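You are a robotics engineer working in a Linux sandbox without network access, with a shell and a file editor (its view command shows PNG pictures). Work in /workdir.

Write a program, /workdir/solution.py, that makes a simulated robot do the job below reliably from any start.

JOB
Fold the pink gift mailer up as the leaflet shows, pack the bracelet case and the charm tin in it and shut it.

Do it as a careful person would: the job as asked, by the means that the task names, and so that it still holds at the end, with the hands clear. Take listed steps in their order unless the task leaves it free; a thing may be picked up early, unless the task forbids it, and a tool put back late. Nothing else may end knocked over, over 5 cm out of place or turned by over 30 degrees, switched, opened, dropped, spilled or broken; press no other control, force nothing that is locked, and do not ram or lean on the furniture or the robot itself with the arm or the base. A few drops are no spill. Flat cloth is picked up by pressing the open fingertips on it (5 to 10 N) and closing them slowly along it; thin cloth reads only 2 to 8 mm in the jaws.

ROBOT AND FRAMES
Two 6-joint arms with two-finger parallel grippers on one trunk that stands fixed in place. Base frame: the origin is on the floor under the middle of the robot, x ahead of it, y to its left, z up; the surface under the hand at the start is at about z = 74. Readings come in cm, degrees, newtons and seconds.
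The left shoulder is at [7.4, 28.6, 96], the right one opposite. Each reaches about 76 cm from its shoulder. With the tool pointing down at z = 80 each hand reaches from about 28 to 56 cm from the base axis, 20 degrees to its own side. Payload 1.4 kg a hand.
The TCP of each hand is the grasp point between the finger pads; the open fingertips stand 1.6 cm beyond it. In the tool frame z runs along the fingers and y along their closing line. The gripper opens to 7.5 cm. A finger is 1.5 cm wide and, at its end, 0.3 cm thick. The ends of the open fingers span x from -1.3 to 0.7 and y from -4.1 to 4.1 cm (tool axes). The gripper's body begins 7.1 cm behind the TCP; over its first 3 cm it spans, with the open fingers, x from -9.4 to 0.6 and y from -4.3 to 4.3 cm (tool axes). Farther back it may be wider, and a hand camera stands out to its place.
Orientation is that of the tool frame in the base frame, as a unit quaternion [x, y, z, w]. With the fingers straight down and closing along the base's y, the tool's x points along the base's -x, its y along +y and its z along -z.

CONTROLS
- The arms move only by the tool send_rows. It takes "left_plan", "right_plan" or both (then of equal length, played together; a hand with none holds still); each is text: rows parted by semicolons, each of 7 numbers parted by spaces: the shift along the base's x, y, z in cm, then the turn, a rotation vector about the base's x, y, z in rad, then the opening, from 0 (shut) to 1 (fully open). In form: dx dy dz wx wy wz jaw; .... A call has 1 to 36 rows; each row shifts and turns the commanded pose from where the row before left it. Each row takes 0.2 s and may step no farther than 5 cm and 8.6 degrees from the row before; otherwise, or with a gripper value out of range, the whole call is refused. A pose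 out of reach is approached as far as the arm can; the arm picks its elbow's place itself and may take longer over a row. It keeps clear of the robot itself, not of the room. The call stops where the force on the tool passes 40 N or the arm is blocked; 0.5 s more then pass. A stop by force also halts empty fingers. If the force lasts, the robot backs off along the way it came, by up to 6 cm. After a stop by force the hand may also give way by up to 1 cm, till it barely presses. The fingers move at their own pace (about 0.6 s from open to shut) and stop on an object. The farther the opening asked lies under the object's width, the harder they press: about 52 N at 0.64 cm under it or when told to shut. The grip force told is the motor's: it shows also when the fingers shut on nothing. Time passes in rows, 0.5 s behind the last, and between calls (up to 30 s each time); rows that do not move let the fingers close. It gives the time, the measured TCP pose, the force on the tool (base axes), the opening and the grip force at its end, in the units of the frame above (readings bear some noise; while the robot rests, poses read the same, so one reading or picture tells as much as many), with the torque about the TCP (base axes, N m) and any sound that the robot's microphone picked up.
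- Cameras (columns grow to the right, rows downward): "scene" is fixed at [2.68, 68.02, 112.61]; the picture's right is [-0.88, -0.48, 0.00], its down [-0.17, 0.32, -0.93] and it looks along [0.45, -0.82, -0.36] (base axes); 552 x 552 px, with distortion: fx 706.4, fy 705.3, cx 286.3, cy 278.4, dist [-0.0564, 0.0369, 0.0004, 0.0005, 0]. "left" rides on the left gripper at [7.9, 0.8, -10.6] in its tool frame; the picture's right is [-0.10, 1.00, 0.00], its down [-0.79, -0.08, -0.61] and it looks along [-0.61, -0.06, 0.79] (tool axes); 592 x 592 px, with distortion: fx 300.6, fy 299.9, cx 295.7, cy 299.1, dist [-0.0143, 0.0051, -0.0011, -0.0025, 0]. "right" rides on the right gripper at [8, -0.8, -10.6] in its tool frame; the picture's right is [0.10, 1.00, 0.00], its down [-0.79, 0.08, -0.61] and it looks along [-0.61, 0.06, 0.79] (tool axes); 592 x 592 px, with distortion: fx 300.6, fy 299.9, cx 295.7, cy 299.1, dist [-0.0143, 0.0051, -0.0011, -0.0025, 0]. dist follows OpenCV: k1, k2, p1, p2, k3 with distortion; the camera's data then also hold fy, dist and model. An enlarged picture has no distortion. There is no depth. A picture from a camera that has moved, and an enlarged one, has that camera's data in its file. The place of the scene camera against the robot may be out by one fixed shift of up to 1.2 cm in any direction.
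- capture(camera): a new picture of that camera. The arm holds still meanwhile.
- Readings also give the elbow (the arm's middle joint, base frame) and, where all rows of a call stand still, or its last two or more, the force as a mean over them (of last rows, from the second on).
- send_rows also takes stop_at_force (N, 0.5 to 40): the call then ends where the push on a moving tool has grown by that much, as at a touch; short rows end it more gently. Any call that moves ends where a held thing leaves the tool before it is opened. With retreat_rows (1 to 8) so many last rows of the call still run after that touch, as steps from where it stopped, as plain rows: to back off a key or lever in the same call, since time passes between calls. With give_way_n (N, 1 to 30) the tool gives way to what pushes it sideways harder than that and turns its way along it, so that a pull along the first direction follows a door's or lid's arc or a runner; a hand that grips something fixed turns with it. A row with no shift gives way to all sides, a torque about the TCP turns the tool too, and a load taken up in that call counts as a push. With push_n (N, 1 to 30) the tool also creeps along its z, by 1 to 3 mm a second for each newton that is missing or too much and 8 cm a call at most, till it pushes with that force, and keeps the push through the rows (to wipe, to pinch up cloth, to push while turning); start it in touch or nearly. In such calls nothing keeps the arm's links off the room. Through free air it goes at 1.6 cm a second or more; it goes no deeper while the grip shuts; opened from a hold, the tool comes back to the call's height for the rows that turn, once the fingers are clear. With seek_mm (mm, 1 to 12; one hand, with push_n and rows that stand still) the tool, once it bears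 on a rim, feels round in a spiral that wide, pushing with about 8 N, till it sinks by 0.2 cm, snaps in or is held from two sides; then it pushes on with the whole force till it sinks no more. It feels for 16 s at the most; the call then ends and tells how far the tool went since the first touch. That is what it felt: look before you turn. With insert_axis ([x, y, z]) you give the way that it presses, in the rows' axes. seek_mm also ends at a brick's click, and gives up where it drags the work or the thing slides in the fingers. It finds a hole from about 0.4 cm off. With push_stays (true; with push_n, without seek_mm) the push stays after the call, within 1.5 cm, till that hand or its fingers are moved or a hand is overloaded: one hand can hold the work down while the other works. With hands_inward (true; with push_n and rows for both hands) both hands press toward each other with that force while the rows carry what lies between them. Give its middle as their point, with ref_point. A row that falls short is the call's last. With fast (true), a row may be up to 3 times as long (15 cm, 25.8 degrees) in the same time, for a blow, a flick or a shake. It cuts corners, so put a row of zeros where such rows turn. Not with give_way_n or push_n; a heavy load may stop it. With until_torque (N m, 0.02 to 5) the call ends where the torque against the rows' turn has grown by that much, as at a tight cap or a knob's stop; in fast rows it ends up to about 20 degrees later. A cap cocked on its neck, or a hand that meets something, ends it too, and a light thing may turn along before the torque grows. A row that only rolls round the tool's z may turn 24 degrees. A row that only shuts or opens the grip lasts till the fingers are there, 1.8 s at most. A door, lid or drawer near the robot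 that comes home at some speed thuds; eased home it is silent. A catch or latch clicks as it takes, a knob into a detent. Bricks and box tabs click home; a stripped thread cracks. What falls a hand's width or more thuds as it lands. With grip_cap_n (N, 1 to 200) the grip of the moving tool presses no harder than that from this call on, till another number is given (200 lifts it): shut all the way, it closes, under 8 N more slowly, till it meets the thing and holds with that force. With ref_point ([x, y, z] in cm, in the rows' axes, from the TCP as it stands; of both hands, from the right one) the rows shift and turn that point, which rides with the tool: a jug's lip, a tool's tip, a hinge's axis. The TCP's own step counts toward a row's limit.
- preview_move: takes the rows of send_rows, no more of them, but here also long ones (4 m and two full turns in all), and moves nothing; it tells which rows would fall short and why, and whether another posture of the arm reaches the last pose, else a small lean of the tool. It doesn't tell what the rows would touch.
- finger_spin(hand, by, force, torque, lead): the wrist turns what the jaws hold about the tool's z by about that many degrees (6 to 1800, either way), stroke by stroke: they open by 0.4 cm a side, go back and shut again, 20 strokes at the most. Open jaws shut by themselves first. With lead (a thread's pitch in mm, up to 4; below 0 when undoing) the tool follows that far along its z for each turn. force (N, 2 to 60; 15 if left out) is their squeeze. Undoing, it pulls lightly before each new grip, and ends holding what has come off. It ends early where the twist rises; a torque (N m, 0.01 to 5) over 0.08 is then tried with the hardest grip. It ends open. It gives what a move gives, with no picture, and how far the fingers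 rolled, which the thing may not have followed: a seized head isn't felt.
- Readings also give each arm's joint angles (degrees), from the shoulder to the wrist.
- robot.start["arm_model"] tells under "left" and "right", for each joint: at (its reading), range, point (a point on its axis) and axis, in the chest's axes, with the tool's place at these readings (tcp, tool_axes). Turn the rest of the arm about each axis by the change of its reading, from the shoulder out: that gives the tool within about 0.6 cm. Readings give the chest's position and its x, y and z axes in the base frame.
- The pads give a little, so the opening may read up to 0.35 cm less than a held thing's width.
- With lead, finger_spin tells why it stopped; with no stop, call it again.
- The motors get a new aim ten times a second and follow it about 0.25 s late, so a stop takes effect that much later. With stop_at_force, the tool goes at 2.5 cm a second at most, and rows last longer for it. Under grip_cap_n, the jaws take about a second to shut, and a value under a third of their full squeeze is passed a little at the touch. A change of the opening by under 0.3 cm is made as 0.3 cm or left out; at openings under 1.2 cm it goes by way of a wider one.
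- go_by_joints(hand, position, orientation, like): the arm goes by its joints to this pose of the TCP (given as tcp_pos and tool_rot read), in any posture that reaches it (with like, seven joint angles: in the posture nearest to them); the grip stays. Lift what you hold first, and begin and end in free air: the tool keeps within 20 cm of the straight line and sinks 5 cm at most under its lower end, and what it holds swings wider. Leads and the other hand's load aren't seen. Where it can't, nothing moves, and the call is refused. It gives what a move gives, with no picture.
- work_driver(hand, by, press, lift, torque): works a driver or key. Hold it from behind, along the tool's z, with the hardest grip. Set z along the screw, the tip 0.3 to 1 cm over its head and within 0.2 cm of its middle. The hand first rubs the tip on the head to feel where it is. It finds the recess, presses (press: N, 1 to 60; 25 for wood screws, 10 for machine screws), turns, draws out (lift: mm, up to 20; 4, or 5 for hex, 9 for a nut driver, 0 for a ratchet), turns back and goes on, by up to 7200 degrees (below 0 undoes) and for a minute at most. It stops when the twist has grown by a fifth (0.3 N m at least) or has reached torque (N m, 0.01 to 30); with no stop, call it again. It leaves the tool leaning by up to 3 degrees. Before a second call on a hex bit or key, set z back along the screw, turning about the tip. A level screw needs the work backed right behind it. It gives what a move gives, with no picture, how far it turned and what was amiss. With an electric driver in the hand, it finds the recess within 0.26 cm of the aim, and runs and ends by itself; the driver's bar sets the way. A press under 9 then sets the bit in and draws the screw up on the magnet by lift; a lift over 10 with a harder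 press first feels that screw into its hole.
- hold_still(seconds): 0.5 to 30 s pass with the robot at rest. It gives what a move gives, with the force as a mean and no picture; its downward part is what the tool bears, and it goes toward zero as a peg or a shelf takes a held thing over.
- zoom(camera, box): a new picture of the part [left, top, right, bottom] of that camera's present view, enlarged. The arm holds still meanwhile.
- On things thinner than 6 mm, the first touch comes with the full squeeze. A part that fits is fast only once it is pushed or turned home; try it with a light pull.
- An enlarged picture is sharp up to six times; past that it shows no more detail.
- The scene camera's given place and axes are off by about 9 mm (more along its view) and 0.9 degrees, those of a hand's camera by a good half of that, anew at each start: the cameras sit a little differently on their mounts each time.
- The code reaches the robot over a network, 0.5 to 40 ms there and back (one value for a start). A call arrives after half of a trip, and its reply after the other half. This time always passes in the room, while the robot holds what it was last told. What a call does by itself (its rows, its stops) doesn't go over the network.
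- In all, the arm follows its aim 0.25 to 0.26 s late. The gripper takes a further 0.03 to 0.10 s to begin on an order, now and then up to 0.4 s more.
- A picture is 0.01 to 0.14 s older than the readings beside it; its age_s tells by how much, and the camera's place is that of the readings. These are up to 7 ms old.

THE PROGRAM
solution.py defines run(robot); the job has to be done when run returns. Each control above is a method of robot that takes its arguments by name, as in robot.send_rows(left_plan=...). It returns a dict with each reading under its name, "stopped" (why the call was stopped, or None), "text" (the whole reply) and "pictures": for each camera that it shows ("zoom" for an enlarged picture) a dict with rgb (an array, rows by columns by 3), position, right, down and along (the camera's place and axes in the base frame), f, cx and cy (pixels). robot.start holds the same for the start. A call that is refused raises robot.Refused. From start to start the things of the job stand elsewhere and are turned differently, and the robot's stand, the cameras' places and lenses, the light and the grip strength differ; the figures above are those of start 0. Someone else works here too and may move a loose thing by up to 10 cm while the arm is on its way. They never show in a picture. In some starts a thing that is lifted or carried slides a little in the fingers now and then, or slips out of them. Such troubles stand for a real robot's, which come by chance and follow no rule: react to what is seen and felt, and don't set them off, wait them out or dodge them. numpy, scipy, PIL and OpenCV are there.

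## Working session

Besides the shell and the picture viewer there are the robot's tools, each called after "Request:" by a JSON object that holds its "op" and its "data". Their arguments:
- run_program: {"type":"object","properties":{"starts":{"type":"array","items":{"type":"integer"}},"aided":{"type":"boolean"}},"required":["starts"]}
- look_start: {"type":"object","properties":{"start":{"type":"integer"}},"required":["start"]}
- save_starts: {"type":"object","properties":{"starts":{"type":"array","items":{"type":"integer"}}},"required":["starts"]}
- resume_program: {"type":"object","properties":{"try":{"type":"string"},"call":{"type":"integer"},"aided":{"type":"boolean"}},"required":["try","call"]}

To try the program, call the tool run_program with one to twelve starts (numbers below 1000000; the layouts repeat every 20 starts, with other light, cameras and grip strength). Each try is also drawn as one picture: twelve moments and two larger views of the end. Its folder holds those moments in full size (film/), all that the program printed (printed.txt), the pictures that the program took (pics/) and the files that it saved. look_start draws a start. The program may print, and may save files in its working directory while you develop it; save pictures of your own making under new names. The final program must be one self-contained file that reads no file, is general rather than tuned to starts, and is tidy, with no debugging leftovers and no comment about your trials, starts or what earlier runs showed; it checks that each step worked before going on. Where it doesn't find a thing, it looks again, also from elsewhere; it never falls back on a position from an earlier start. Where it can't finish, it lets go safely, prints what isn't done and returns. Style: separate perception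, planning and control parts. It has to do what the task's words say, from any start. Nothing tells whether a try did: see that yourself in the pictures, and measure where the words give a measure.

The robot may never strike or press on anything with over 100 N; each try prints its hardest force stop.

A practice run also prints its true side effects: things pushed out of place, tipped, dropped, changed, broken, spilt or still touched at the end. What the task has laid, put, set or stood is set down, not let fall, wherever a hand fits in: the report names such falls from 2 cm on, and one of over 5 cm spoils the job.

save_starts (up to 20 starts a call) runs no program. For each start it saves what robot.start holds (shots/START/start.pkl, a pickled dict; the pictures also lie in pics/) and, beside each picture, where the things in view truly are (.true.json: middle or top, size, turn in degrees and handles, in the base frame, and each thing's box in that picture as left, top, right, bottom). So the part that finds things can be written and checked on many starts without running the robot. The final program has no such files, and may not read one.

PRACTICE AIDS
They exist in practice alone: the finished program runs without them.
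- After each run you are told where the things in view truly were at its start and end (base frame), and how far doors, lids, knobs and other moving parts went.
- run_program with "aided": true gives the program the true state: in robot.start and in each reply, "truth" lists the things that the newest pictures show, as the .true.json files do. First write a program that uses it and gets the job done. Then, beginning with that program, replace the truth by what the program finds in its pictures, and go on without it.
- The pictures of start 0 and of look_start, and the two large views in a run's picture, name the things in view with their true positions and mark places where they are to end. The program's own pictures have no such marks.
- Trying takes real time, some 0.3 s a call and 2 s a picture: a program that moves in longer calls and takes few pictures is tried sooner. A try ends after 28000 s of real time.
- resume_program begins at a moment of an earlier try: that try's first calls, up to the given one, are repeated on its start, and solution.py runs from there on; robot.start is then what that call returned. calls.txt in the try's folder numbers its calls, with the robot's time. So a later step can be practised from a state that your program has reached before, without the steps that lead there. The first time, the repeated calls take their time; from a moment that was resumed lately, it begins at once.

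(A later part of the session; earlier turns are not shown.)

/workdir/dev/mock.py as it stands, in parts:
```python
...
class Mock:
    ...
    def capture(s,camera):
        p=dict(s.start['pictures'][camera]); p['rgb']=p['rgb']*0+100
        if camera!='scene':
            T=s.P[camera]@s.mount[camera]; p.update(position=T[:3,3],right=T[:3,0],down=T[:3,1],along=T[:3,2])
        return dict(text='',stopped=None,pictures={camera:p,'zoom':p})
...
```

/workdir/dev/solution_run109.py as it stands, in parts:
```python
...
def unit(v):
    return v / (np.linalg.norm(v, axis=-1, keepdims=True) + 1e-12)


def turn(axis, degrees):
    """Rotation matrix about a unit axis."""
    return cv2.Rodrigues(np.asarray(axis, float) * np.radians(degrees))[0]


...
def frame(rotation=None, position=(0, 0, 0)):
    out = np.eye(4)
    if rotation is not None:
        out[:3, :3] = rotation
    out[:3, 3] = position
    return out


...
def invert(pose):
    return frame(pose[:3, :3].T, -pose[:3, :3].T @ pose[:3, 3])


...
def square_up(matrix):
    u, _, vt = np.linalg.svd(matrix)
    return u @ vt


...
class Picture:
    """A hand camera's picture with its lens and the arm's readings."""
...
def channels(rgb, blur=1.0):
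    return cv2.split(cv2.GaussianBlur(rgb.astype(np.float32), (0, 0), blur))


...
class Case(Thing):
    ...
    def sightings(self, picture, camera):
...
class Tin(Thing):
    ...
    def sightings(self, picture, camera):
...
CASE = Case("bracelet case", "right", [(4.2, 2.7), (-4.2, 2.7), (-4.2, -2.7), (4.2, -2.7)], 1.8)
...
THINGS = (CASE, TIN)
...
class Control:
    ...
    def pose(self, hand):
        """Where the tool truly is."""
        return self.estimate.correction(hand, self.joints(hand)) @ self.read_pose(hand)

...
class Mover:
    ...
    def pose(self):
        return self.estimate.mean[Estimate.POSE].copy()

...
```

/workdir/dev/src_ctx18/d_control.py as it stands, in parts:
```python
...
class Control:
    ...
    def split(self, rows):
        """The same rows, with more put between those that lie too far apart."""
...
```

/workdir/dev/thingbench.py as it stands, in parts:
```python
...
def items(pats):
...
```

```bash
cd /workdir; cat runs/109_start516/pics/810_right.json; sed -n 1,58p src/c_perception.py; cat dev/harness.py; ls runs/109_start516/film; grep -n "cannot follow" -B32 -A12 src/d_control.py
```

```text
{"position": [33.01, -3.59, 99.45], "right": [-0.8051, 0.5929, -0.0138], "down": [0.3425, 0.484, 0.8053], "along": [0.4841, 0.6436, -0.5928], "f": 300.6, "cx": 295.7, "cy": 299.1, "fy": 299.9, "dist": [-0.0143, 0.0051, -0.0011, -0.0025, 0], "model": "radial", "age_s": 0.035}
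# =============================================================================
# Perception
# =============================================================================

class Picture:
    """A hand camera's picture with its lens and the arm's readings."""

    def __init__(self, data, hand, joints, tool, opening):
        self.rgb = data["rgb"]
        self.hand, self.joints, self.tool, self.opening = hand, joints, tool, opening
        self.focal = vec(data["f"], data.get("fy", data["f"]))
        self.centre = vec(data["cx"], data["cy"])
        self.dist = np.array(data.get("dist", np.zeros(5)), float)
        self.pose = frame(square_up(np.array([data["right"], data["down"], data["along"]]).T),
                          data["position"])
        self.size = vec(self.rgb.shape[1], self.rgb.shape[0])

    def project(self, pose, points):
        local = carry(invert(pose), points)
        flat = local[..., :2] / np.maximum(local[..., 2:], 0.5)
        x, y = np.clip(flat[..., 0], -2, 2), np.clip(flat[..., 1], -2, 2)
        k1, k2, p1, p2, k3 = self.dist
        r = x * x + y * y
        gain = 1 + r * (k1 + r * (k2 + r * k3))
        bent = np.stack([x * gain + 2 * p1 * x * y + p2 * (r + 2 * x * x),
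                         y * gain + p1 * (r + 2 * y * y) + 2 * p2 * x * y], -1)
        return np.where(local[..., 2:] > 0.5, bent * self.focal + self.centre, -1e4)

    def on_plane(self, pose, pixels, height):
        """Where the rays through pixels meet a level plane."""
        lens = np.array([[self.focal[0], 0, self.centre[0]], [0, self.focal[1], self.centre[1]], [0, 0, 1]])
        flat = cv2.undistortPoints(np.array(pixels, float).reshape(-1, 1, 2), lens, self.dist)[:, 0]
        rays = np.c_[flat, np.ones(len(flat))] @ pose[:3, :3].T
        return pose[:3, 3] + rays * ((height - pose[2, 3]) / np.minimum(rays[:, 2:], -1e-3))

    def inside(self, pixels, border=0):
        return ((pixels >= border) & (pixels <= self.size - 1 - border)).all(-1)

    @cached_property
    def contrast(self):
        return Contrast(self)

    def gripper_mask(self):
        """True where the hand's own fingers and body may hide the view."""
        mask, mount = np.zeros(self.rgb.shape[:2], np.uint8), invert(self.tool) @ self.pose
        for s in (1, -1):
            hull = self.project(mount, FINGER_HULL * (1, s, 1) + (0, s * self.opening / 2, 0))
            cv2.fillConvexPoly(mask, cv2.convexHull(hull.astype(np.int32)), 1)
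        mask[int(0.7 * len(mask)):] = 1
        return cv2.dilate(mask, np.ones((15, 15))) > 0

    def top_view(self, pose, image, grid, fill=0.0):
        """An image of this picture's size, read off at a grid of places."""
        pixels = self.project(pose, grid).astype(np.float32)
        return cv2.remap(image.astype(np.float32), pixels[..., 0], pixels[..., 1], cv2.INTER_LINEAR,
                         borderValue=(fill,) * 4)

import sys, glob, pickle, os, time, traceback
import numpy as np
np.set_printoptions(precision=2, suppress=True, linewidth=200)
for f in sorted(glob.glob('/workdir/src/*.py')): exec(compile(open(f).read(), f, 'exec'), globals())
TN={'left side':'far side','right side':'near side','left front ear':'far front ear','right front ear':'near front ear','left back ear':'far back ear','right back ear':'near back ear','front wall':'front','wall top':'roll','inner wall':'inner','back wall':'back','lid':'lid','lid flap':'flap','left lid wing':'far wing','right lid wing':'near wing'}
SH={'far side':'fS','near side':'nS','far front ear':'fFE','near front ear':'nFE','far back ear':'fBE','near back ear':'nBE','front':'F','roll':'R','inner':'I','back':'B','lid':'L','flap':'Fl','far wing':'fW','near wing':'nW'}
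LOG=None
def log(*a):
    global LOG
    if LOG is None: LOG=open('log.txt','w')
    print(*a,file=LOG,flush=True)
class Spy:
    """Wraps the robot: counts calls, keeps the truth, logs sounds."""
    def __init__(s,r): s.r=r; s.start=r.start; s.Refused=r.Refused; s.n=0; s.T={}; s.fresh=set(); s.note(r.start); s.t=0
    def note(s,o):
        s.fresh=set()
        for t in o.get('truth',[]):
            n=t['name'].replace('pink gift mailer ',''); n=TN.get(n,n); s.T[n]=t; s.fresh.add(n)
        s.t=o.get('t',getattr(s,'t',0))
    def __getattr__(s,k):
        f=getattr(s.r,k)
        def g(**kw):
            o=f(**kw); s.n+=1; s.note(o)
            if o.get('stopped'): log('  STOP',s.n,o['stopped'][:90],o['left_force'],o['right_force'])
            for l in o['text'].split('\n'):
                if any(w in l for w in ('sound','short','heard','click','reach','thud')): log('  TEXT',s.n,l[:260])
            return o
        return g
    def ang(s): return {h:s.T[h]['now'] for h in HINGES if h in s.T}
    def box(s):
        m=s.T['pink gift mailer']; return np.array(m['centre']),(m['yaw']%360)-180
    def line(s,only=None):
        if 'pink gift mailer' not in s.T: return ''
        c,y=s.box(); b='box %.1f %.1f %.1f y%.0f t%.0f | '%(*c,y,s.T['pink gift mailer']['tilt']); k=np.r_[c,y/4,s.T['pink gift mailer']['tilt']/4]
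        if np.abs(k-s.__dict__.get('lastbox',0)).max()<0.15: b='| '
        else: s.lastbox=k
        return b+' '.join('%s=%.0f%s'%(SH[h],a,'' if h in s.fresh else '?') for h,a in s.ang().items() if abs(a-s.__dict__.setdefault('seen',{}).get(h,0))>0.9 and not s.seen.update({h:a}))
REC=[]
def show(c,tag,*hands):
    out=''
    REC.append(dict(tag=tag,reading={k:v for k,v in c.reading.items() if k not in('pictures','truth','text')},aimed=dict(c.aimed))); pickle.dump((REC,c.arms),open('rec.pkl','wb'))
    for h in hands:
        B=invert(c.estimate.floor); st=c.station[h]; p=carry(B@c.pose(h),st.ref); a=carry(B,st.point); out+=' %s%s lag%s F%s'%(h[0],(p+(0,0,0.15)).round(1),(p-a).round(1),(B[:3,:3]@c.force(h)).round(0))+(' w%.2f g%.0f'%(c.opening(h),c.reading[h+'_grasp_force']) if c.opening(h)>0.1 else '')
    log('#%d %s'%(c.robot.n,tag),out,c.robot.line())
def checkpoint(obj,c,name):
    """Saves the program's state at the present call, for resume_program."""
    r=c.robot; c.robot=None
    try: pickle.dump(dict(obj=obj,n=r.n,T=r.T),open(f'ck_{name}.pkl','wb'))
    finally: c.robot=r
    log('CHECKPOINT',name,'call',r.n)
def restore(robot,path):
    d=pickle.load(open(path,'rb')); r=Spy(robot); r.n=d['n']; r.T={**d['T'],**r.T}; o=d['obj']; c=getattr(o,'control',o); c.robot=r
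    if not hasattr(c,'station'): c.station={h:Station(c.estimate.correction(h,c.aimed[h])@c.sent[h],c.jaw[h]*7.5) for h in HANDS}
    return o,r
def tool(at,heading,lean=0,toward=0,ref=TIP):
    R=turn(vec(-sin(toward),cos(toward),0),lean)@turn(EZ,heading)@FINGERS_DOWN
    return frame(R,np.asarray(at,float)-R@ref)
def M(c,at,heading,lean=0,toward=0,ref=TIP,jaw=None,push=(0,0,0)):
    """Station given in mailer axes, z from the table."""
    x,y,_,_,_,yaw=c.estimate.mean[c.estimate.POSE]
    return Station(frame(turn(EZ,yaw),(x,y,TABLE))@tool(at,heading,lean,toward,ref),jaw,turn(EZ,yaw)@np.array(push,float),ref)
def sync(c):
    cen,yaw=c.robot.box(); e=c.estimate; e.mean[54:56]=cen[:2]; e.mean[59]=yaw
def both(c,step=3.0,rest=0,**kw):
    opts={k:kw.pop(k) for k in list(kw) if k not in HANDS}
    paths={h:c.rows(h,ps,step) for h,ps in kw.items()}
    return c.play({h:p+p[-1:]*rest for h,p in paths.items()},**opts)
def job_from(robot,path):
    o,r=restore(robot,path)
    if isinstance(o,Control):
        j=Job.__new__(Job); j.control=o; j.estimate=o.estimate; o=j
    return o,o.control,r
def sync(c):
    r=c.robot; cen,yaw=r.box(); e=c.estimate; e.mean[54:56]=cen[:2]
    if abs(wrap(e.mean[59]-yaw))>0.7: e.mean[59]=yaw
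    for h,a in r.ang().items(): e.mean[e.index(h)]=a

TRACK=[]
_play=Control.play
def _spy_play(self,paths,*a,**kw):
    last={h:self.aimed[h] for h in paths}
    sl=self.__dict__.setdefault('dev_slack',{h:np.zeros(6) for h in HANDS})
    for h,p in paths.items():
        for st,q in p: sl[h]=np.clip(sl[h]+(q-last[h])/0.6,-1,1); last[h]=q
    _play(self,paths,**kw)
    who=traceback.extract_stack()[-3].name
    for h in paths: TRACK.append((h,who,self.aimed[h],sl[h].copy(),self.joints(h),self.arms[h].gravity(self.joints(h)),self.force(h)))
    pickle.dump(TRACK,open('track.pkl','wb'))
Control.play=_spy_play

def overlay(e,p,scale=1):
    im=cv2.resize(p.rgb[...,::-1],None,fx=scale,fy=scale,interpolation=cv2.INTER_CUBIC).copy(); o=Outline(p,e.camera(p),e.frames())
    for q,op in zip(o.pixels,o.open): cv2.circle(im,tuple(np.round(((q+0.5)*scale-0.5)*16).astype(int).tolist()),14,(0,255,0) if op else (255,255,0),-1,cv2.LINE_AA,4)
    return im
def sheet(ims,cols,out='/tmp/a.png',size=None):
    ims=[cv2.resize(i,size,interpolation=cv2.INTER_AREA) if size else i for i in ims]
    while len(ims)%cols: ims.append(np.zeros_like(ims[0]))
    cv2.imwrite(out,np.vstack([np.hstack(ims[i:i+cols]) for i in range(0,len(ims),cols)]))
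def sync(c):
    r=c.robot; cen,yaw=r.box(); e=c.estimate; e.mean[48:50]=cen[:2]
    if abs(wrap(e.mean[50]-yaw))>0.7: e.mean[50]=yaw
    for h,a in r.ang().items(): e.mean[e.index(h)]=a

# ---------------- generic dev hooks
CFG=dict(override=True,mock=False,n=0)
def where():
    fr=[f for f in traceback.extract_stack() if '/src/' in f.filename and 'control' not in f.filename and f.name!='<lambda>']
    return '%s:%d'%(fr[-1].name,fr[-1].lineno) if fr else ''
def _logged_play(self,paths,*a,**kw):
    try: _play(self,paths,*a,**kw)
    finally:
        if not CFG['mock']:
            out=''; B=invert(self.estimate.floor)
            for h in paths:
                st=self.station[h]; p=carry(B@self.pose(h),st.ref); a=carry(B,st.point)
                if 'lift_edge' in where(): out+=' r%.1f/%.1f'%tuple(np.degrees(np.arcsin(q[2,1])) for q in (st.pose,self.pose(h)))
                if 'press_tabs' in where() and h=='right': out+=' e%.1f/%.1f'%tuple(np.degrees(np.arcsin(q[2,:3]@unit(vec(-1.02,-0.35,-1)))) for q in (st.pose,self.pose(h)))
                out+=' %s%s lag%s F%s'%(h[0],(p+(0,0,0.15)).round(1),(p-a).round(1),(B[:3,:3]@self.force(h)).round(0))+(' w%.2f g%.0f'%(self.opening(h),self.reading[h+'_grasp_force']) if 0.1<self.opening(h)<7.4 else '')
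            log('  #%d %s'%(self.robot.n,where()),re.sub(r'\[ +','[',re.sub(r' +',' ',out)),self.robot.line())
Control.play=_logged_play
_track=Estimate.track; _fit_pose=Estimate.fit_pose; _note=Mover.note_things
def _dev_track(e,pictures,changed):
    r=CFG['job'].control.robot
    if CFG['mock']:
        for h in changed:
            a=e.angles[h]
            if a==90 and h in ('back','lid') or changed[h][0]>30 and a>60: continue
            e.expect(h,{'inner':9,'back':8,'lid':3}.get(h, a if a>60 and 'ear' not in h else 92 if 'ear' in h else 13 if changed[h][1]<50 else 80 if 'side' in h else 93 if 'wing' in h else 65),1)
        return True
    pre=(e.mean.copy(),e.cov.copy()); ok=_track(e,pictures,changed); CFG['n']+=1
    for p in pictures: p.__dict__.pop('contrast',None)
    pickle.dump(dict(pre=pre,arms=e.arms,pictures=pictures,changed=changed,T=dict(r.T),fresh=set(r.fresh),where=where(),post=e.mean.copy()),open('look_%03d.pkl'%r.n,'wb'))
    s='LOOK #%d %s %s'%(r.n,pictures[0].hand,'ok' if ok else 'FAILED')
    if 'pink gift mailer' in r.T:
        cen,yaw=r.box(); s+=' pose%s err%s'%(e.mean[e.POSE].round(1),(e.mean[e.POSE]-np.r_[cen[:2],yaw]).round(1))
        for h,a in r.ang().items():
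            d=e.angles[h]-a
            if h in changed or abs(d)>2.5: s+=' %s=%.0f(%+.1f%s)'%(SH[h],a,d,'' if h in r.fresh else '?')
            if CFG['override'] and abs(d)>4 and h in r.fresh: e.expect(h,a,1); s+='!!'
    else: s+=' pose%s '%e.mean[e.POSE].round(1)+' '.join('%s=%.0f'%(SH[h],e.angles[h]) for h in changed)
    log(s); return ok
Estimate.track=_dev_track
_shows=Estimate.shows
def _dev_shows(e,pictures,angles):
    if CFG['mock']: return True
    r=CFG['job'].control.robot; pre=(e.mean.copy(),e.cov.copy()); ok=_shows(e,pictures,angles)
    for p in pictures: p.__dict__.pop('contrast',None)
    pickle.dump(dict(pre=pre,arms=e.arms,pictures=pictures,changed={},angles=angles,T=dict(r.T),fresh=set(r.fresh),where=where(),post=e.mean.copy()),open('shut_%03d.pkl'%r.n,'wb'))
    log('LOOK #%d SHOWS %s'%(r.n,ok),' '.join('%s=%.0f'%(SH[h],a) for h,a in r.ang().items() if h in angles)); return ok
Estimate.shows=_dev_shows
def _dev_note(j,pictures,things):
    r=j.control.robot
    if CFG['mock']:
        for th in things:
            if th not in j.sightings and th.name in r.T: j.sightings[th]=(vec(*r.T[th.name]['centre'][:2]),r.T[th.name]['yaw'])
        return things
    seen=_note(j,pictures,things); views=j.estimate.views(pictures)
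    for p in pictures: p.__dict__.pop('contrast',None)
    pickle.dump(dict(views=views,names=[t.name for t in things],T=dict(r.T),where=where()),open('thing_%03d.pkl'%r.n,'wb'))
    for th in things:
        s='THING #%d %s %s'%(r.n,th.name,j.sightings[th][0].round(1) if th in seen else 'NOT SEEN')
        if th in seen and th.name in r.T: t=r.T[th.name]; s+=' err%s %.0f tilt%s'%((j.sightings[th][0]-t['centre'][:2]).round(1),wrap(j.sightings[th][1]-t['yaw'],180),t['tilt'])
        log(s)
    return seen
Mover.note_things=_dev_note
def save_job(j,name):
    c=j.control; r=c.robot; c.robot=None; S=j.sightings; j.sightings={t.name:v for t,v in S.items()}; rd=c.reading; c.reading={k:v for k,v in rd.items() if k not in('pictures','truth')}
    try: pickle.dump(dict(obj=j,n=r.n,T=r.T),open('ck_%03d.pkl'%r.n,'wb'))
    finally: c.robot=r; j.sightings=S; c.reading=rd
def load_job(robot,path):
    d=pickle.load(open(path,'rb')); r=Spy(robot); r.n=d['n']; r.T={**d['T'],**r.T}; j=d['obj']; j.control.robot=r
    j.sightings={t:j.sightings[t.name] for t in THINGS if t.name in j.sightings}
    for k,v in dict(overloads=0,adrift=set()).items(): j.control.__dict__.setdefault(k,v)
    j.control.__dict__.setdefault('clicked',j.__dict__.get('locked',False))
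    for k,v in dict(lifts=Counter(),passed=set(),seated=j.control.clicked,unsure={},hoped={},pressed=False,fixed=set(TRAY) if j.__dict__.get('locked') else set(),lost=False,surveys=1,tries=Counter(),calibrated=True).items(): j.__dict__.setdefault(k,v)
    if j.__dict__.get('closed'): j.fixed|=set(COVER)
    return j
def begin(robot,ck=None,**cfg):
    j=load_job(robot,ck) if ck else Job(Spy(robot))
    CFG.update(job=j,mock=type(robot).__name__=='Mock',**cfg)
    if CFG['mock']: mock_perception(j)
    return j
def mock_perception(j):
    r=j.control.robot
    def fit_pose(e,pictures,wanted=None):
        if j.room is None: cen,yaw=r.box(); e.place((*cen[:2],yaw),1,1)
        return True
    Estimate.fit_pose=fit_pose
    class R(Room):
        def see_table(s,views): pass
        def __init__(s,views,card,things):
            import __main__; i=__main__.START; s.y=np.arange(-68,68,0.25); E=EDGES[i]; s.edge=E; s.stands=np.where(s.y>-2,E+34.8,np.where(s.y>-36,E+36.5,86))
    globals()['Room']=R; globals()['save_job']=lambda *a:None
    Packer.holds=lambda s,t:True
    _press=Folder.__dict__.get('_press',Folder.press_front); Folder._press=_press
    def press(s,*a): _press(s,*a); s.control.clicked=True
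    Folder.press_front=press
EDGES=[22,30.75,17,16,25,19,23,20,22,20,17,15.5,28.5,14.75,21,24,20,21,24,30.75]
class Halt(BaseException): pass
_next=Job.next_step; _back=Mover.back_off
def _dev_next(j):
    step=_next(j)
    if step is None: log('DONE #%d t=%.0f'%(j.control.robot.n,j.control.robot.t)); return None
    save_job(j,''); log('STEP #%d %s  t=%.0f'%(j.control.robot.n,step[0],j.control.robot.t),j.pose.round(1))
    if CFG.get('until') and CFG['until'] in step[0]: raise Halt
    if j.tries[step[0]]>=CFG['tries']: log('GIVE UP',step[0]); raise Halt
    return step
def _dev_back(j):
    t=sys.exc_info()[1]; log('TROUBLE #%d'%j.control.robot.n,str(t)[:110],' > '.join('%s:%d'%(f.name,f.lineno) for f in traceback.extract_tb(t.__traceback__) if '/src/' in f.filename))
    CFG['troubles']-=1
    if CFG['troubles']<0: raise Halt
    _back(j)
Job.next_step=_dev_next; Mover.back_off=_dev_back
def drive(j,until=None,tries=4,troubles=2):
    CFG.update(until=until,tries=tries,troubles=troubles)
    try: log('LEFT',j.work()); j.park(*HANDS)
    except Halt: pass
00_0s.png
01_52s.png
02_95s.png
03_158s.png
04_222s.png
05_361s.png
06_502s.png
07_727s.png
08_850s.png
09_1047s.png
10_1225s.png
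11_1474s.png
138-            station = Station(station.pose, last.jaw if station.jaw is None else station.jaw, station.push, station.ref)
139-            way = np.linalg.norm(carry(last.pose, station.ref) - station.point)
140-            angle = np.degrees(np.linalg.norm(turn_vector(station.pose[:3, :3] @ last.pose[:3, :3].T)))
141-            push = np.linalg.norm(station.push - last.push)
142-            count = int(np.ceil(max(way / step, angle / min(7.0, 2 + 3 * step), push / 8, 1e-6)))
143-            for k in range(1, count + 1):
144-                between = last.toward(station, k / count)
145-                joints, miss = self.joints_for(hand, between, joints)
146-                if exact and miss > (0.4 if k == count else 1.2):
147-                    raise Trouble(f"the {hand} hand cannot reach along its path")
148-                out.append((between, joints))
149-            last = station
150-        return out
151-
152-    def send(self, rows, **options):
153-        """Sends rows, each a station and joint aims for one or both hands; returns why they were cut short."""
154-        plans = {hand: [] for hand in rows[0]}
155-        for row in rows:
156-            for hand, (station, joints) in row.items():
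157-                pose, last = self.arms[hand].chain(joints)[0], self.sent[hand]
158-                numbers = [*(pose[:3, 3] - last[:3, 3]), *turn_vector(pose[:3, :3] @ last[:3, :3].T),
159-                           np.clip(station.jaw / JAW, 0, 1)]
160-                plans[hand].append(" ".join(f"{v:.5f}" for v in numbers))
161-                self.station[hand], self.aimed[hand], self.sent[hand] = station, joints, pose
162-        try:
163-            self.reading = self.robot.send_rows(**{hand + "_plan": "; ".join(plan) for hand, plan in plans.items()}, **options)
164-        except self.robot.Refused as refusal:
165-            return f"refused ({refusal})"
166-        self.listen()
167-        for hand in plans:
168-            if any(key.startswith(f"{hand} hand out of reach") for key in self.reading):
169-                if np.linalg.norm((self.read_pose(hand) - self.sent[hand])[:3, 3]) > 2.5:
170:                    return f"the {hand} hand cannot follow"
171-                self.rebase(hand, self.station[hand].jaw)
172-        return self.reading["stopped"]
173-
174-    def split(self, rows):
175-        """The same rows, with more put between those that lie too far apart."""
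176-        out, last = [], dict(self.aimed)
177-        for row in rows:
178-            count = 1
179-            for hand, (_, joints) in row.items():
180-                step = invert(self.arms[hand].chain(last[hand])[0]) @ self.arms[hand].chain(joints)[0]
181-                count = max(count, np.linalg.norm(step[:3, 3]) / 4.4, np.degrees(np.linalg.norm(turn_vector(step[:3, :3]))) / 7.6)
182-            for share in np.linspace(0, 1, int(np.ceil(count)) + 1)[1:]:
```

```bash
cd /workdir; cat > /tmp/t.py <<'E'
import sys,json; sys.path.insert(0,'/workdir/dev')
from harness import *
d='runs/109_start516/pics/'
def load(n):
    j=json.load(open(d+n+'.json')); j['rgb']=cv2.imread(d+n+'.png')[...,::-1].copy()
    h=n.split('_')[1]
    cam=frame(square_up(np.array([j['right'],j['down'],j['along']]).T),j['position'])
    s=1 if h=='left' else -1
    mount=frame(square_up(np.array([[-0.1*s,1,0],[-0.79,-0.08*s,-0.61],[-0.61,-0.06*s,0.79]]).T),(8,0.8*s,-10.6))
    return Picture(j,h,None,cam@invert(mount),7.5)
for n in ['784_right','787_right','806_right','808_right','810_right','813_left','816_left','840_left','842_left','844_left']:
    p=load(n)
    for th in THINGS:
        print(n,th.name,[(round(f,2),pl.round(1),round(y)) for f,pl,y in sorted(th.sightings(p,p.pose),key=lambda s:-s[0])[:3]])
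E
python3 /tmp/t.py; sed -n 182,300p src/d_control.py; sed -n 1,145p src/e_planning.py
```

```text
784_right bracelet case [(np.float64(1.0), array([ 45.9, -36.1]), 69), (np.float64(1.0), array([ 45.9, -36.1]), 69), (np.float64(1.0), array([ 45.9, -36.1]), 69)]
784_right charm tin []
787_right bracelet case [(np.float64(1.0), array([ 46.3, -37.1]), 69), (np.float64(1.0), array([ 46.3, -37.1]), 69), (np.float64(1.0), array([ 46.3, -37.1]), 70)]
787_right charm tin []
806_right bracelet case [(np.float64(0.95), array([40.8,  8.2]), -87), (np.float64(0.95), array([40.8,  8.2]), -87), (np.float64(0.95), array([40.8,  8.2]), -87)]
806_right charm tin [(0.93, array([33. , 43.1]), 0), (0.92, array([33.1, 43. ]), 0), (0.91, array([33.1, 43.2]), 0)]
808_right bracelet case [(np.float64(0.89), array([40.9,  8.2]), -88), (np.float64(0.89), array([40.9,  8.2]), -88), (np.float64(0.89), array([40.9,  8.2]), -88)]
808_right charm tin [(0.71, array([34.4, 42.5]), 0), (0.71, array([34.4, 42.5]), 0), (0.71, array([34.4, 42.5]), 0)]
810_right bracelet case [(np.float64(0.87), array([40.9,  8.4]), -87), (np.float64(0.87), array([40.9,  8.4]), -87), (np.float64(0.87), array([40.9,  8.3]), -87)]
810_right charm tin [(0.91, array([33.1, 43.4]), 0), (0.91, array([33.1, 43.4]), 0), (0.9, array([33.1, 43.4]), 0)]
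813_left bracelet case []
813_left charm tin [(0.95, array([34.6, 41. ]), 0), (0.95, array([34.5, 41. ]), 0), (0.94, array([34.6, 40.9]), 0)]
816_left bracelet case []
816_left charm tin [(0.9, array([34.9, 41.1]), 0), (0.89, array([34.9, 41.1]), 0), (0.89, array([34.9, 41.1]), 0)]
840_left bracelet case [(np.float64(0.45), array([ 45.1, -19.4]), -82), (np.float64(0.45), array([ 45.1, -19.4]), -82)]
840_left charm tin [(0.92, array([42.7,  7.1]), 0), (0.91, array([42.6,  7. ]), 0), (0.91, array([42.6,  7. ]), 0)]
842_left bracelet case [(np.float64(0.54), array([ 44.4, -19.1]), -59), (np.float64(0.5), array([45.9, -8.2]), -74), (np.float64(0.5), array([45.9, -8.2]), -74)]
842_left charm tin [(0.94, array([42.8,  8. ]), 0), (0.92, array([42.8,  8. ]), 0), (0.91, array([42.8,  8. ]), 0)]
844_left bracelet case []
844_left charm tin [(0.93, array([42.6,  8.1]), 0), (0.89, array([42.6,  8. ]), 0), (0.89, array([42.6,  8. ]), 0)]
            for share in np.linspace(0, 1, int(np.ceil(count)) + 1)[1:]:
                out.append({hand: (station, last[hand] + share * (joints - last[hand]))
                            for hand, (station, joints) in row.items()})
            last.update({hand: joints for hand, (_, joints) in row.items()})
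        return out

    def start_afresh(self, fault):
        """After a stop, the arms are told to be where they stand."""
        for hand in HANDS:
            self.rebase(hand, self.station[hand].jaw)
        self.overloads += "force" in fault

    def play(self, paths, **options):
        """Plays paths for one or both hands, and goes on where card only slipped from between the fingers."""
        length = max(len(path) for path in paths.values())
        rows = self.split([{hand: path[min(k, len(path) - 1)] for hand, path in paths.items()} for k in range(length)])
        slips = 0
        while rows:
            fault = self.send(rows[:36], **options)
            if not fault:
                rows = self.split(rows[36:])
                continue
            self.start_afresh(fault)
            slips += 1
            if "left the tool" not in fault or slips > 6:
                raise Trouble(f"a move was cut short: {fault}")
            stopped_in = re.search(r"row (\d+)", fault)
            done = min(int(stopped_in.group(1)) if stopped_in else 36, len(rows), 36) - 1
            rows = self.split(rows[done:])

    def move(self, hand, *stations, step=3.0, rest=0, exact=True, **options):
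        path = self.rows(hand, stations, step, exact)
        self.play({hand: path + path[-1:] * rest}, **options)

    def settle(self, hand, station, tries=3, within=0.15):
        """Shifts the aim till the tool has caught up with a station that it trails."""
        shift = np.zeros(3)
        for _ in range(tries):
            miss = station.point - carry(self.pose(hand), station.ref)
            if np.linalg.norm(miss) < within:
                break
            shift += np.clip(0.8 * miss, -1, 1)
            self.move(hand, station.shifted(shift), step=1.0)

    def move_both(self, step=3.0, **stations):
        """Moves both hands so that they pass their stations together."""
        for pair in zip(*stations.values()):
            self.play({hand: self.rows(hand, [station], step) for hand, station in zip(stations, pair)})

    def steered(self, hand, joints, most):
        """A posture, shifted by at most so far to where the hand has room."""
        arm, shift = self.arms[hand], 0.0
        pose = arm.chain(joints)[0]
        for _ in range(4):
            behind, ahead = self.lacks(hand, joints, None, margin=2.5)
            if behind == ahead == 0:
                break
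            shift = np.clip(shift + (behind or -ahead), -most, most)
            joints = arm.solve(frame(None, shift * EX) @ pose, joints)
        return joints

    def swing(self, **stations):
        """Takes hands through free air by their joints, steering clear of the trunk and the stands."""
        paths = {}
        for hand, station in stations.items():
            if hand in self.adrift or np.linalg.norm((self.read_pose(hand) - self.sent[hand])[:3, 3]) > 2.5:
                self.anchor(hand)
            start = self.aimed[hand]
            goal, miss = self.joints_for(hand, station, self.arms[hand].rest)
            if miss > 0.3:
                raise Trouble(f"the {hand} hand cannot reach its place")
            station = Station(station.pose, self.station[hand].jaw if station.jaw is None else station.jaw, ref=station.ref)
            count = int(np.ceil(max((np.abs(goal - start) / (3, 3, 4, 5, 5, 5)).max(), 1)))
            paths[hand] = [(station, self.steered(hand, start + (goal - start) * k / count, 1.5 * min(k, count - k)))
                           for k in range(1, count + 1)]
        self.play(paths)

    def grip(self, hand, jaw, rows=5, **options):
        now = self.station[hand]
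        self.play({hand: [(Station(now.pose, jaw, now.push, now.ref), self.aimed[hand])] * rows}, **options)

    def wait(self, seconds):
        self.reading = self.robot.hold_still(seconds=seconds)
        self.listen()
        if fault := self.reading["stopped"]:
            self.start_afresh(fault)
            raise Trouble(f"a wait was cut short: {fault}")

    def feel_down(self, hand, station, start):
        """Lowers the tool, from so far over a station, till it touches; returns how far over it the tool then is."""
        for lift in np.arange(start, -2.0, -0.3):
            self.move(hand, station.shifted(lift * EZ), step=1.0)
            if self.force(hand)[2] > 9:
                return carry(self.pose(hand), station.ref)[2] - station.point[2]
        raise Trouble(f"the {hand} hand finds nothing to press on")

    def bear_down(self, hand, station, start=0.5):
        """Sets the tool down by feel and presses with a station's push; returns how far that lifts the aim."""
        lift = self.feel_down(hand, Station(station.pose, station.jaw, ref=station.ref), start) + 0.2
        for _ in range(6):
            self.move(hand, station.shifted(lift * EZ), step=1.0, rest=1)
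            excess = self.force(hand)[2] + station.push[2]
            if abs(excess) < 2.5:
                break
            lift += np.clip(0.035 * excess, -0.5, 0.5)
        return lift

    def press_along(self, hand, stations, lift, chunk=3, **options):
        """Follows stations that press down, keeping their push by feel; returns the last lift of the aim."""
        for first in range(0, len(stations), chunk):
            part = stations[first:first + chunk]
            self.move(hand, *[station.shifted(lift * EZ) for station in part], step=0.8, **options)
            lift += np.clip((self.force(hand)[2] + part[-1].push[2]) / 35, -0.3, 0.4)
        return lift

# =============================================================================
# Planning
# =============================================================================

OWN = {"left": 1, "right": -1}
OTHER = {"left": "right", "right": "left"}
SETTING_TIME = 8.0
ROLLED_WALL = 1.2       # the most that the jaws read on the front wall with its inner wall down
EAR_BERTH = 3.7         # how far outside an ear the finger comes down
SIGHT = vec(1.7, 0, 16.7)       # the tool point in the middle of the camera's clear view
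FLANK = TIP + (-1.2, -0.9, -2.0)        # a tool point on the outside of a shut finger


def tool_pose(point, heading, lean=0.0, toward=0.0, ref=TIP):
    """The tool with its point ref at a place, turned by heading and leaning toward a bearing."""
    rotation = turn(vec(-sin(toward), cos(toward), 0), lean) @ turn(EZ, heading) @ FINGERS_DOWN
    return frame(rotation, np.asarray(point, float) - rotation @ ref)


def fingertip(side, gap):
    """The tool point at the end of one finger."""
    return TIP + (0, side * (gap / 2 + 0.12), 0)


def on_table(point, heading, lean=0.0, toward=0.0, jaw=None, push=(0, 0, 0), ref=TIP):
    """A station in the base's axes, with its height from the table."""
    return Station(tool_pose(np.add(point, (0, 0, TABLE)), heading, lean, toward, ref), jaw, push, ref)


def touches(station, points, margin=0.3):
    """Whether the hand at a station would meet any of these points."""
    x, y, z = carry(invert(station.pose), points).T
    depth, beside = TIP[2] - z + margin, np.abs(y) - station.jaw / 2
    fingers = ((depth > 0) & (x > -0.6 - 1.02 * depth - margin) & (x < 0.8 + margin)
               & (beside > -margin) & (beside < 0.35 + 0.35 * depth + margin) & (depth < 9))
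    body = (depth >= 9) & (depth < 26) & (x > -9.7) & (x < np.where(depth > 10.6, 11.3, 1)) & (np.abs(y) < 4.8)
    return (fingers | body).any()


class Crease:
    """The place where a panel that lies on the table is worked: on its hinge, facing out by a bearing."""

    def __init__(self, x, y, bearing, width):
        self.origin, self.bearing, self.width = vec(x, y, 0), bearing, width
        self.out = vec(cos(bearing), sin(bearing), 0)

    def point(self, out, up):
        return self.origin + out * self.out + up * EZ


class Mover:
    """Ways of the hands about the mailer, and looks at it."""

    def __init__(self, robot):
        self.control = Control(robot)
        self.estimate = self.control.estimate
        self.parked = {}
        self.mount_known = set()
        self.sightings = {}
        self.lost = False
        self.fixed = set()      # hinges that are held in place
        self.unsure = {}        # hinges that the next look has to find, each within a range
        self.hoped = {}         # angles at which the next look may show them held
        self.surveys = 0

    @property
    def pose(self):
        return self.estimate.mean[Estimate.POSE].copy()

    @property
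    def room(self):
        return self.control.room

    @property
    def locked(self):
        return "front" in self.fixed

    @property
    def closed(self):
        return "lid" in self.fixed

    def angle(self, hinge):
        return self.estimate.angles[hinge]

    def loose(self, hinge):
        """Whether a crease is free to move: not held in place, nor shut in by the raised front wall."""
        return hinge not in self.fixed and not (hinge.endswith("front ear") and self.angle("front") > 25)

    def at(self, point, heading, lean=0.0, toward=0.0, jaw=None, push=(0, 0, 0), ref=TIP, mailer=None):
        """A station in the mailer's axes, with its height from the table."""
        x, y, yaw = self.pose if mailer is None else mailer
        base = frame(turn(EZ, yaw), (x, y, TABLE))
        return Station(base @ tool_pose(point, heading, lean, toward, ref), jaw, base[:3, :3] @ vec(*push), ref)

    def folded(self, panel, **angles):
        """A panel's pose in the mailer's axes, with some hinges at other angles."""
        return panel_frames(frame(None, EZ * CARD / 2), {**self.estimate.angles, **angles})[panel]

    def travel_height(self):
        """A height at which the fingertips clear the mailer as it stands."""
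        frames = self.estimate.frames()
        return 3.0 + max(carry(frames[name], np.c_[panel.outline, np.zeros(len(panel.outline))])[:, 2].max()
                         for name, panel in PANELS.items())

    def raised(self, hand, station, height):
        """A station lifted to a height, and leant if it is out of reach or too near the stands there."""
        point = vec(*station.point[:2], max(height, station.point[2]))
        axis = unit(np.cross(EZ, self.control.arms[hand].points[0] - point))
        rotations = [turn(axis, lean) @ station.pose[:3, :3] for lean in (0, 8, 16, 24, -8, -16)]
        return min((Station(frame(rotation, point - rotation @ station.ref), station.jaw, ref=station.ref) for rotation in rotations),
                   key=lambda leant: self.control.crowding(hand, leant))

    def rise(self, hand, height=None):
        now, height = self.control.station[hand], height or self.travel_height()
        if carry(now.pose, TIP)[2] < height - 0.5:
            self.control.move(hand, self.raised(hand, now, height), exact=False)

    def come_over(self, hand, station, height=None):
        height = height or self.travel_height()
        self.rise(hand, height)
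        self.control.swing(**{hand: self.raised(hand, station, height)})

    def park(self, *hands):
        """Takes hands out to their own sides."""
        away = [hand for hand in hands if self.control.station[hand] is not self.parked.get(hand)]
        for hand in away:
            self.rise(hand, self.travel_height() + 3)
        if away:
            self.control.swing(**{hand: on_table((29, OWN[hand] * 38, 18), -OWN[hand] * 20) for hand in away})
        self.parked.update({hand: self.control.station[hand] for hand in away})

    def hold_down(self, hand, x, y, heading, lean, toward, force=20):
        def press(height, push=0):
            return self.at((x, y, height), heading, lean, toward, 0, (0, 0, -push))

        self.come_over(hand, press(2))
        self.control.move(hand, press(1.2))
        self.control.bear_down(hand, press(CARD, force))

    def let_go(self, hand, jaw=4):
        self.control.grip(hand, jaw, rows=3)
        self.rise(hand)

    def back_off(self):
```

```bash
cd /workdir; cat > solution.py <<'E'
def run(robot):
    print(robot.start["text"][:2500])
    r = robot.capture(camera="left")
    for t in r.get("truth", []):
        if t["name"] in ("charm tin", "bracelet case", "pink gift mailer"):
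            print(t["name"], t["centre"], t["yaw"], t["tilt"])
E
```

```text
(no output)
```

Request:
{"op": "resume_program", "data": {"try": "109_start516", "call": 771, "aided": true}}

```text
start 516: the program ran to its end; ended at 1326 s after 1 calls; force stops 0; side effects: order bracelet is still touched; order tin is still touched; picture: runs/110_start516/film.png
truly, at the start (base frame, cm): pink gift mailer middle [39.7, 8.4, 74.1], turned -173.0 degrees; bracelet case middle [46.2, -36.7, 74.9], turned -113.0 degrees; pink gift mailer inside top [39.7, 8.3, 74.3], turned -173.0 degrees; charm tin middle [35.6, 41.0, 74.8], turned -71.0 degrees; pink gift mailer right front ear middle [27.1, 17.3, 74.1], turned to -0.0 degrees (shut 90.0, open 0.0); pink gift mailer front wall middle [38.5, 18.9, 74.1], turned to -0.0 degrees (shut 90.0, open 0.0); pink gift mailer right side middle [28.2, 7.1, 74.1], turned to -0.0 degrees (shut 90.0, open 0.0); pink gift mailer wall top middle [38.1, 22.1, 74.1], turned to -0.0 degrees (shut 90.0, open 0.0); pink gift mailer inner wall middle [37.7, 25.2, 74.1], turned to -0.0 degrees (shut 90.0, open 0.0); pink gift mailer right back ear middle [29.4, -3.1, 74.1], turned to 0.0 degrees (shut 90.0, open 0.0); pink gift mailer left front ear middle [49.9, 19.9, 74.1], turned to -0.0 degrees (shut 90.0, open 0.0); pink gift mailer back wall middle [40.9, -2.0, 74.1], turned to -0.0 degrees (shut 90.0, open 0.0); pink gift mailer left side middle [51.1, 9.7, 74.1], turned to -0.0 degrees (shut 90.0, open 0.0); pink gift mailer lid flap middle [43.1, -21.4, 74.1], turned to 0.0 degrees (shut 90.0, open 0.0); pink gift mailer right lid wing middle [31.7, -13.5, 74.1], turned to 0.0 degrees (shut 90.0,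 open 0.0); pink gift mailer left back ear middle [52.3, -0.5, 74.1], turned to 0.0 degrees (shut 90.0, open 0.0)
truly, at the end (base frame, cm): pink gift mailer middle [38.7, 7.2, 74.1], turned 180.0 degrees; bracelet case middle [41.5, 7.2, 75.2], turned -90.0 degrees; pink gift mailer inside top [38.7, 7.1, 74.3], turned 180.0 degrees; charm tin middle [42.5, 8.4, 76.9], turned -93.0 degrees; pink gift mailer left side middle [47.4, 7.2, 77.0], turned to 89.2 degrees (shut 90.0, open 0.0); pink gift mailer inner wall middle [38.7, 14.2, 77.0], turned to 88.9 degrees (shut 90.0, open 0.0); pink gift mailer front wall middle [38.7, 14.9, 77.0], turned to 89.5 degrees (shut 90.0, open 0.0); pink gift mailer wall top middle [38.7, 14.6, 79.8], turned to 90.4 degrees (shut 90.0, open 0.0); pink gift mailer left back ear middle [44.3, -0.1, 77.0], turned to 91.1 degrees (shut 90.0, open 0.0); pink gift mailer right side middle [30.0, 7.3, 77.0], turned to 89.2 degrees (shut 90.0, open 0.0); pink gift mailer right back ear middle [32.8, 0.2, 77.0], turned to 94.0 degrees (shut 90.0, open 0.0); pink gift mailer back wall middle [38.6, -3.3, 74.1], turned to 0.1 degrees (shut 90.0, open 0.0); pink gift mailer lid middle [38.5, -13.3, 74.2], turned to -0.1 degrees (shut 90.0, open 0.0); pink gift mailer left lid wing middle [46.4, -13.7, 76.3], turned to 97.0 degrees (shut 90.0, open 0.0); pink gift mailer right lid wing middle [30.4, -13.5, 76.3], turned to 92.8 degrees (shut 90.0, open 0.0); pink gift mailer lid flap middle [38.4, -21.4, 76.4], turned to 67.0 degrees (shut 90.0, open 0.0)
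truly, parts that move: pink gift mailer right front ear turns from 90 (shut) to 0 (open) degrees: -0 at the start, -6.6 to 165.4 on the way, 89.6 at the end; pink gift mailer front wall turns from 90 (shut) to 0 (open) degrees: -0 at the start, -0.2 to 90.5 on the way, 89.5 at the end; pink gift mailer right side turns from 90 (shut) to 0 (open) degrees: -0 at the start, -0 to 138 on the way, 89.2 at the end; pink gift mailer wall top turns from 90 (shut) to 0 (open) degrees: -0 at the start, -0 to 92.2 on the way, 90.4 at the end; pink gift mailer inner wall turns from 90 (shut) to 0 (open) degrees: -0 at the start, -0.6 to 121.6 on the way, 88.9 at the end; pink gift mailer right back ear turns from 90 (shut) to 0 (open) degrees: 0 at the start, -6.6 to 166.4 on the way, 94 at the end; pink gift mailer left front ear turns from 90 (shut) to 0 (open) degrees: -0 at the start, -4.7 to 152.9 on the way, 89.6 at the end; pink gift mailer back wall turns from 90 (shut) to 0 (open) degrees: -0 at the start, -1.8 to 0.3 on the way, 0.1 at the end
t: 1325.5
left_tcp_pos: [42.19, 8.71, 76.77]
left_tool_rot: [0.013, 0.998, 0.008, 0.058]
left_force: [-6.1, 4.7, 36.9]
left_ft_torque: [-0.41, -0.3, 0.02]
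left_grip_width: 4.9
left_grasp_force: 22.8
left_joint angles: [29.2, 48.0, 0.0, 85.5, 41.0, 94.0, 27.6]
left_elbow: [24.89, 19.4, 113.7]
right_tcp_pos: [29.12, -38.19, 93.43]
right_tool_rot: [-0.195, 0.981, 0.005, 0.002]
right_force: [2.3, -0.3, 0.4]
right_ft_torque: [-0.01, 0.0, -0.05]
right_grip_width: 7.46
right_grasp_force: 0.0
right_joint angles: [-13.8, 2.6, 0.0, 112.3, 65.1, 89.4, -36.3]
right_elbow: [9.1, -30.81, 122.37]
left joints allow a turn about the tool's z of: [150.0, -90.0]
chest position: [-0.07, -0.0, 96.0]
chest axes: [[1.0, 0.0, 0.0006], [0.0, 1.0, 0.0], [-0.0006, 0.0, 1.0]]
pink gift mailer [38.7, 7.2, 74.1] 180.0 0
bracelet case [41.5, 7.2, 75.2] -90.0 0
charm tin [42.5, 8.4, 76.9] -93.0 0
```

```bash
cd /workdir; cat src/*.py > solution.py; cat >> /tmp/t.py <<'E'
print('----')
p=load('810_right'); rng=np.random.default_rng(0)
for k in range(12):
    cam=p.pose@frame(turn(unit(rng.normal(size=3)),4*(k>0)),rng.normal(size=3)*0.5*(k>0))
    S={}
    for f,pl,y in CASE.sightings(p,cam): S[(round(pl[0]),round(pl[1]),round(y/10)*10)]=round(float(f),2)
    print(k,sorted(S.items(),key=lambda s:-s[1])[:4])
r,g,b=channels(p.rgb,0.8); red=(r-g)/(r+10)*(b-g>-0.06*r)
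marks = cv2.morphologyEx(np.log(g + 20), cv2.MORPH_TOPHAT, np.ones((17, 17))) * (cv2.blur(red, (13, 13)) > 0.13)
im=np.hstack([p.rgb[...,::-1],cv2.cvtColor(np.clip(marks*400,0,255).astype(np.uint8),cv2.COLOR_GRAY2BGR)])
cv2.imwrite('/tmp/a.png',cv2.resize(np.hstack([im[:330,150:550],im[:330,742:1142]]),None,fx=2,fy=2))
E
python3 /tmp/t.py | sed -n '/----/,$p'
```

```text
----
0 [((41, 8, -90), 0.87), ((38, 8, -90), 0.86)]
1 [((40, 7, -80), 0.98), ((37, 6, -80), 0.86)]
2 [((39, 9, -90), 0.91), ((43, 9, -90), 0.9)]
3 [((38, 9, -80), 0.97), ((36, 8, -80), 0.86)]
4 [((40, 6, -80), 0.98), ((38, 6, -80), 0.87), ((32, 53, 90), 0.27)]
5 [((39, 10, -90), 0.89), ((43, 10, -90), 0.85), ((42, 10, -90), 0.85)]
6 [((41, 10, 90), 0.92), ((38, 10, -90), 0.85), ((38, 10, 90), 0.84)]
7 [((40, 8, -90), 0.99), ((37, 8, -90), 0.86)]
8 [((40, 7, -90), 0.99), ((40, 7, -80), 0.98), ((37, 7, -90), 0.86)]
9 [((38, 10, -90), 0.91), ((41, 10, -90), 0.8)]
10 [((39, 9, 90), 0.87), ((42, 9, 90), 0.84)]
11 [((40, 7, -90), 0.99), ((37, 7, -90), 0.87)]
```

View /tmp/a.png

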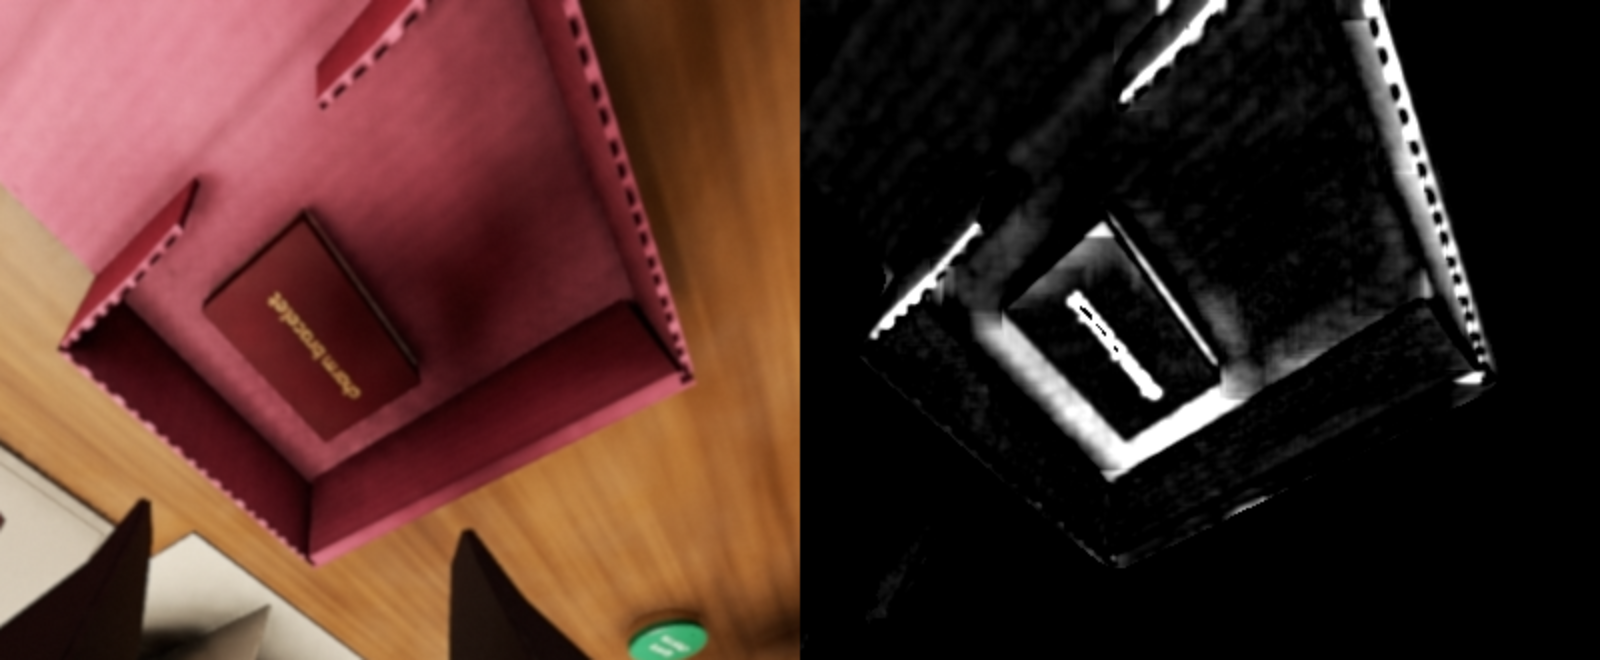

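```bash
cd /workdir; ls dev | tr '\n' ' '; ls runs/*/thing_*.pkl | wc -l; ls runs | wc -l; df -h . | tail -1; cp -r src dev/src_ctx20; cat dev/sub.py; ls dev/*thing* 2>/dev/null | xargs tail -n 40
```

```text
__pycache__ allmock.sh armerr.py bench.py brief.sh cam0.py clear.py earlook.py earstat.py endview.py feas.py fitbody.py fitclear.py fitclear2.py fitclear3.py fittrunk.py flat0.py geo.py harness.py last.sh layouts.py lg.sh lib0.py liftstats.py lock.sh meas.py mock.py mont.py ortho.py probe_shut.py reach.py regress.py relook.py res.txt roomview.py scan_near.py shut2.py shutstat.py sol_drive.py sol_res.py solution_run099.py solution_run102.py solution_run109.py solution_safe1.py src_ctx10 src_ctx11 src_ctx12 src_ctx13 src_ctx14 src_ctx15 src_ctx16 src_ctx17 src_ctx18 src_ctx5 src_ctx8 src_ctx9 stiff.py sub.py sum.sh sum2.sh thingbench.py tips0.py tough.py tough2.py tuck.sh 835
228
/dev/vda        252G   23G   59G  29% /
def sub(f,a,b,n=1):
    s=open(f).read(); assert s.count(a)>=1,(f,a); assert n==0 or s.count(a)==n,(f,a,s.count(a)); open(f,'w').write(s.replace(a,b))
def between(f,a,b,new):
    s=open(f).read(); i=s.index(a); k=s.index(b,i); open(f,'w').write(s[:i]+new+s[k:])
A,G,P,C,E,K,J=['/workdir/src/'+n for n in ('a_head.py','b_geometry.py','c_perception.py','d_control.py','e_planning.py','f_packing.py','g_job.py')]
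import sys; sys.path.insert(0,'/workdir/dev')
from harness import *
import json
def items(pats):
    for pat in pats:
      for f in sorted(glob.glob(pat)):
        d=pickle.load(open(f,'rb'))
        if 'survey' in f: yield f,[(p,p.pose) for p in d[1]],d[2]
        elif 'thing_' in f: yield f,d['views'],d['T']
        elif 'look_' in f:
            e=Estimate(d['arms']); e.mean=d['post']; yield f,e.views(d['pictures']),d['T']
        else:
            T={t['name']:t for g in glob.glob(os.path.dirname(f)+'/pics/*.true.json') for t in json.load(open(g))['things']}
            v=[]
            for h in HANDS:
                p=Picture(d['pictures'][h],h,None,frame(Rotation.from_quat(d[h+'_tool_rot']).as_matrix(),d[h+'_tcp_pos']),7.5); v.append((p,p.pose))
            yield f,v,T
th=TIN if '-t' in sys.argv else CASE; FP=[]
for f,views,T in items([a for a in sys.argv[1:] if a[0]!='-']):
    if th.name not in T: continue
    t=T[th.name]; s=''
    for p,cam in views:
        px=p.project(cam,vec(*t['centre'])); vis=p.inside(px,15) and not p.gripper_mask()[int(px[1]),int(px[0])]
        S=[x for x in th.sightings(p,cam) if np.linalg.norm(x[1])<90]; ok=[x for x in S if np.linalg.norm(x[1]-t['centre'][:2])<5]; FP+=[(round(float(x[0]),2),f[5:]) for x in S if np.linalg.norm(x[1]-t['centre'][:2])>=5]
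        if ok: x=max(ok,key=lambda x:x[0]); s+=' | d%.0f %.2f %s %.0f'%(np.linalg.norm(cam[:3,3]-t['centre']),x[0],(x[1]-t['centre'][:2]).round(1),wrap(x[2]-t['yaw'],180))+' '.join(' L%.1f'%v for v in x[3:])
        elif vis: s+=' | d%.0f MISS'%np.linalg.norm(cam[:3,3]-t['centre'])
    if s and '-q' not in sys.argv: print(f[5:],s)
print('false',sorted(set(FP))[::-1][:6])
```

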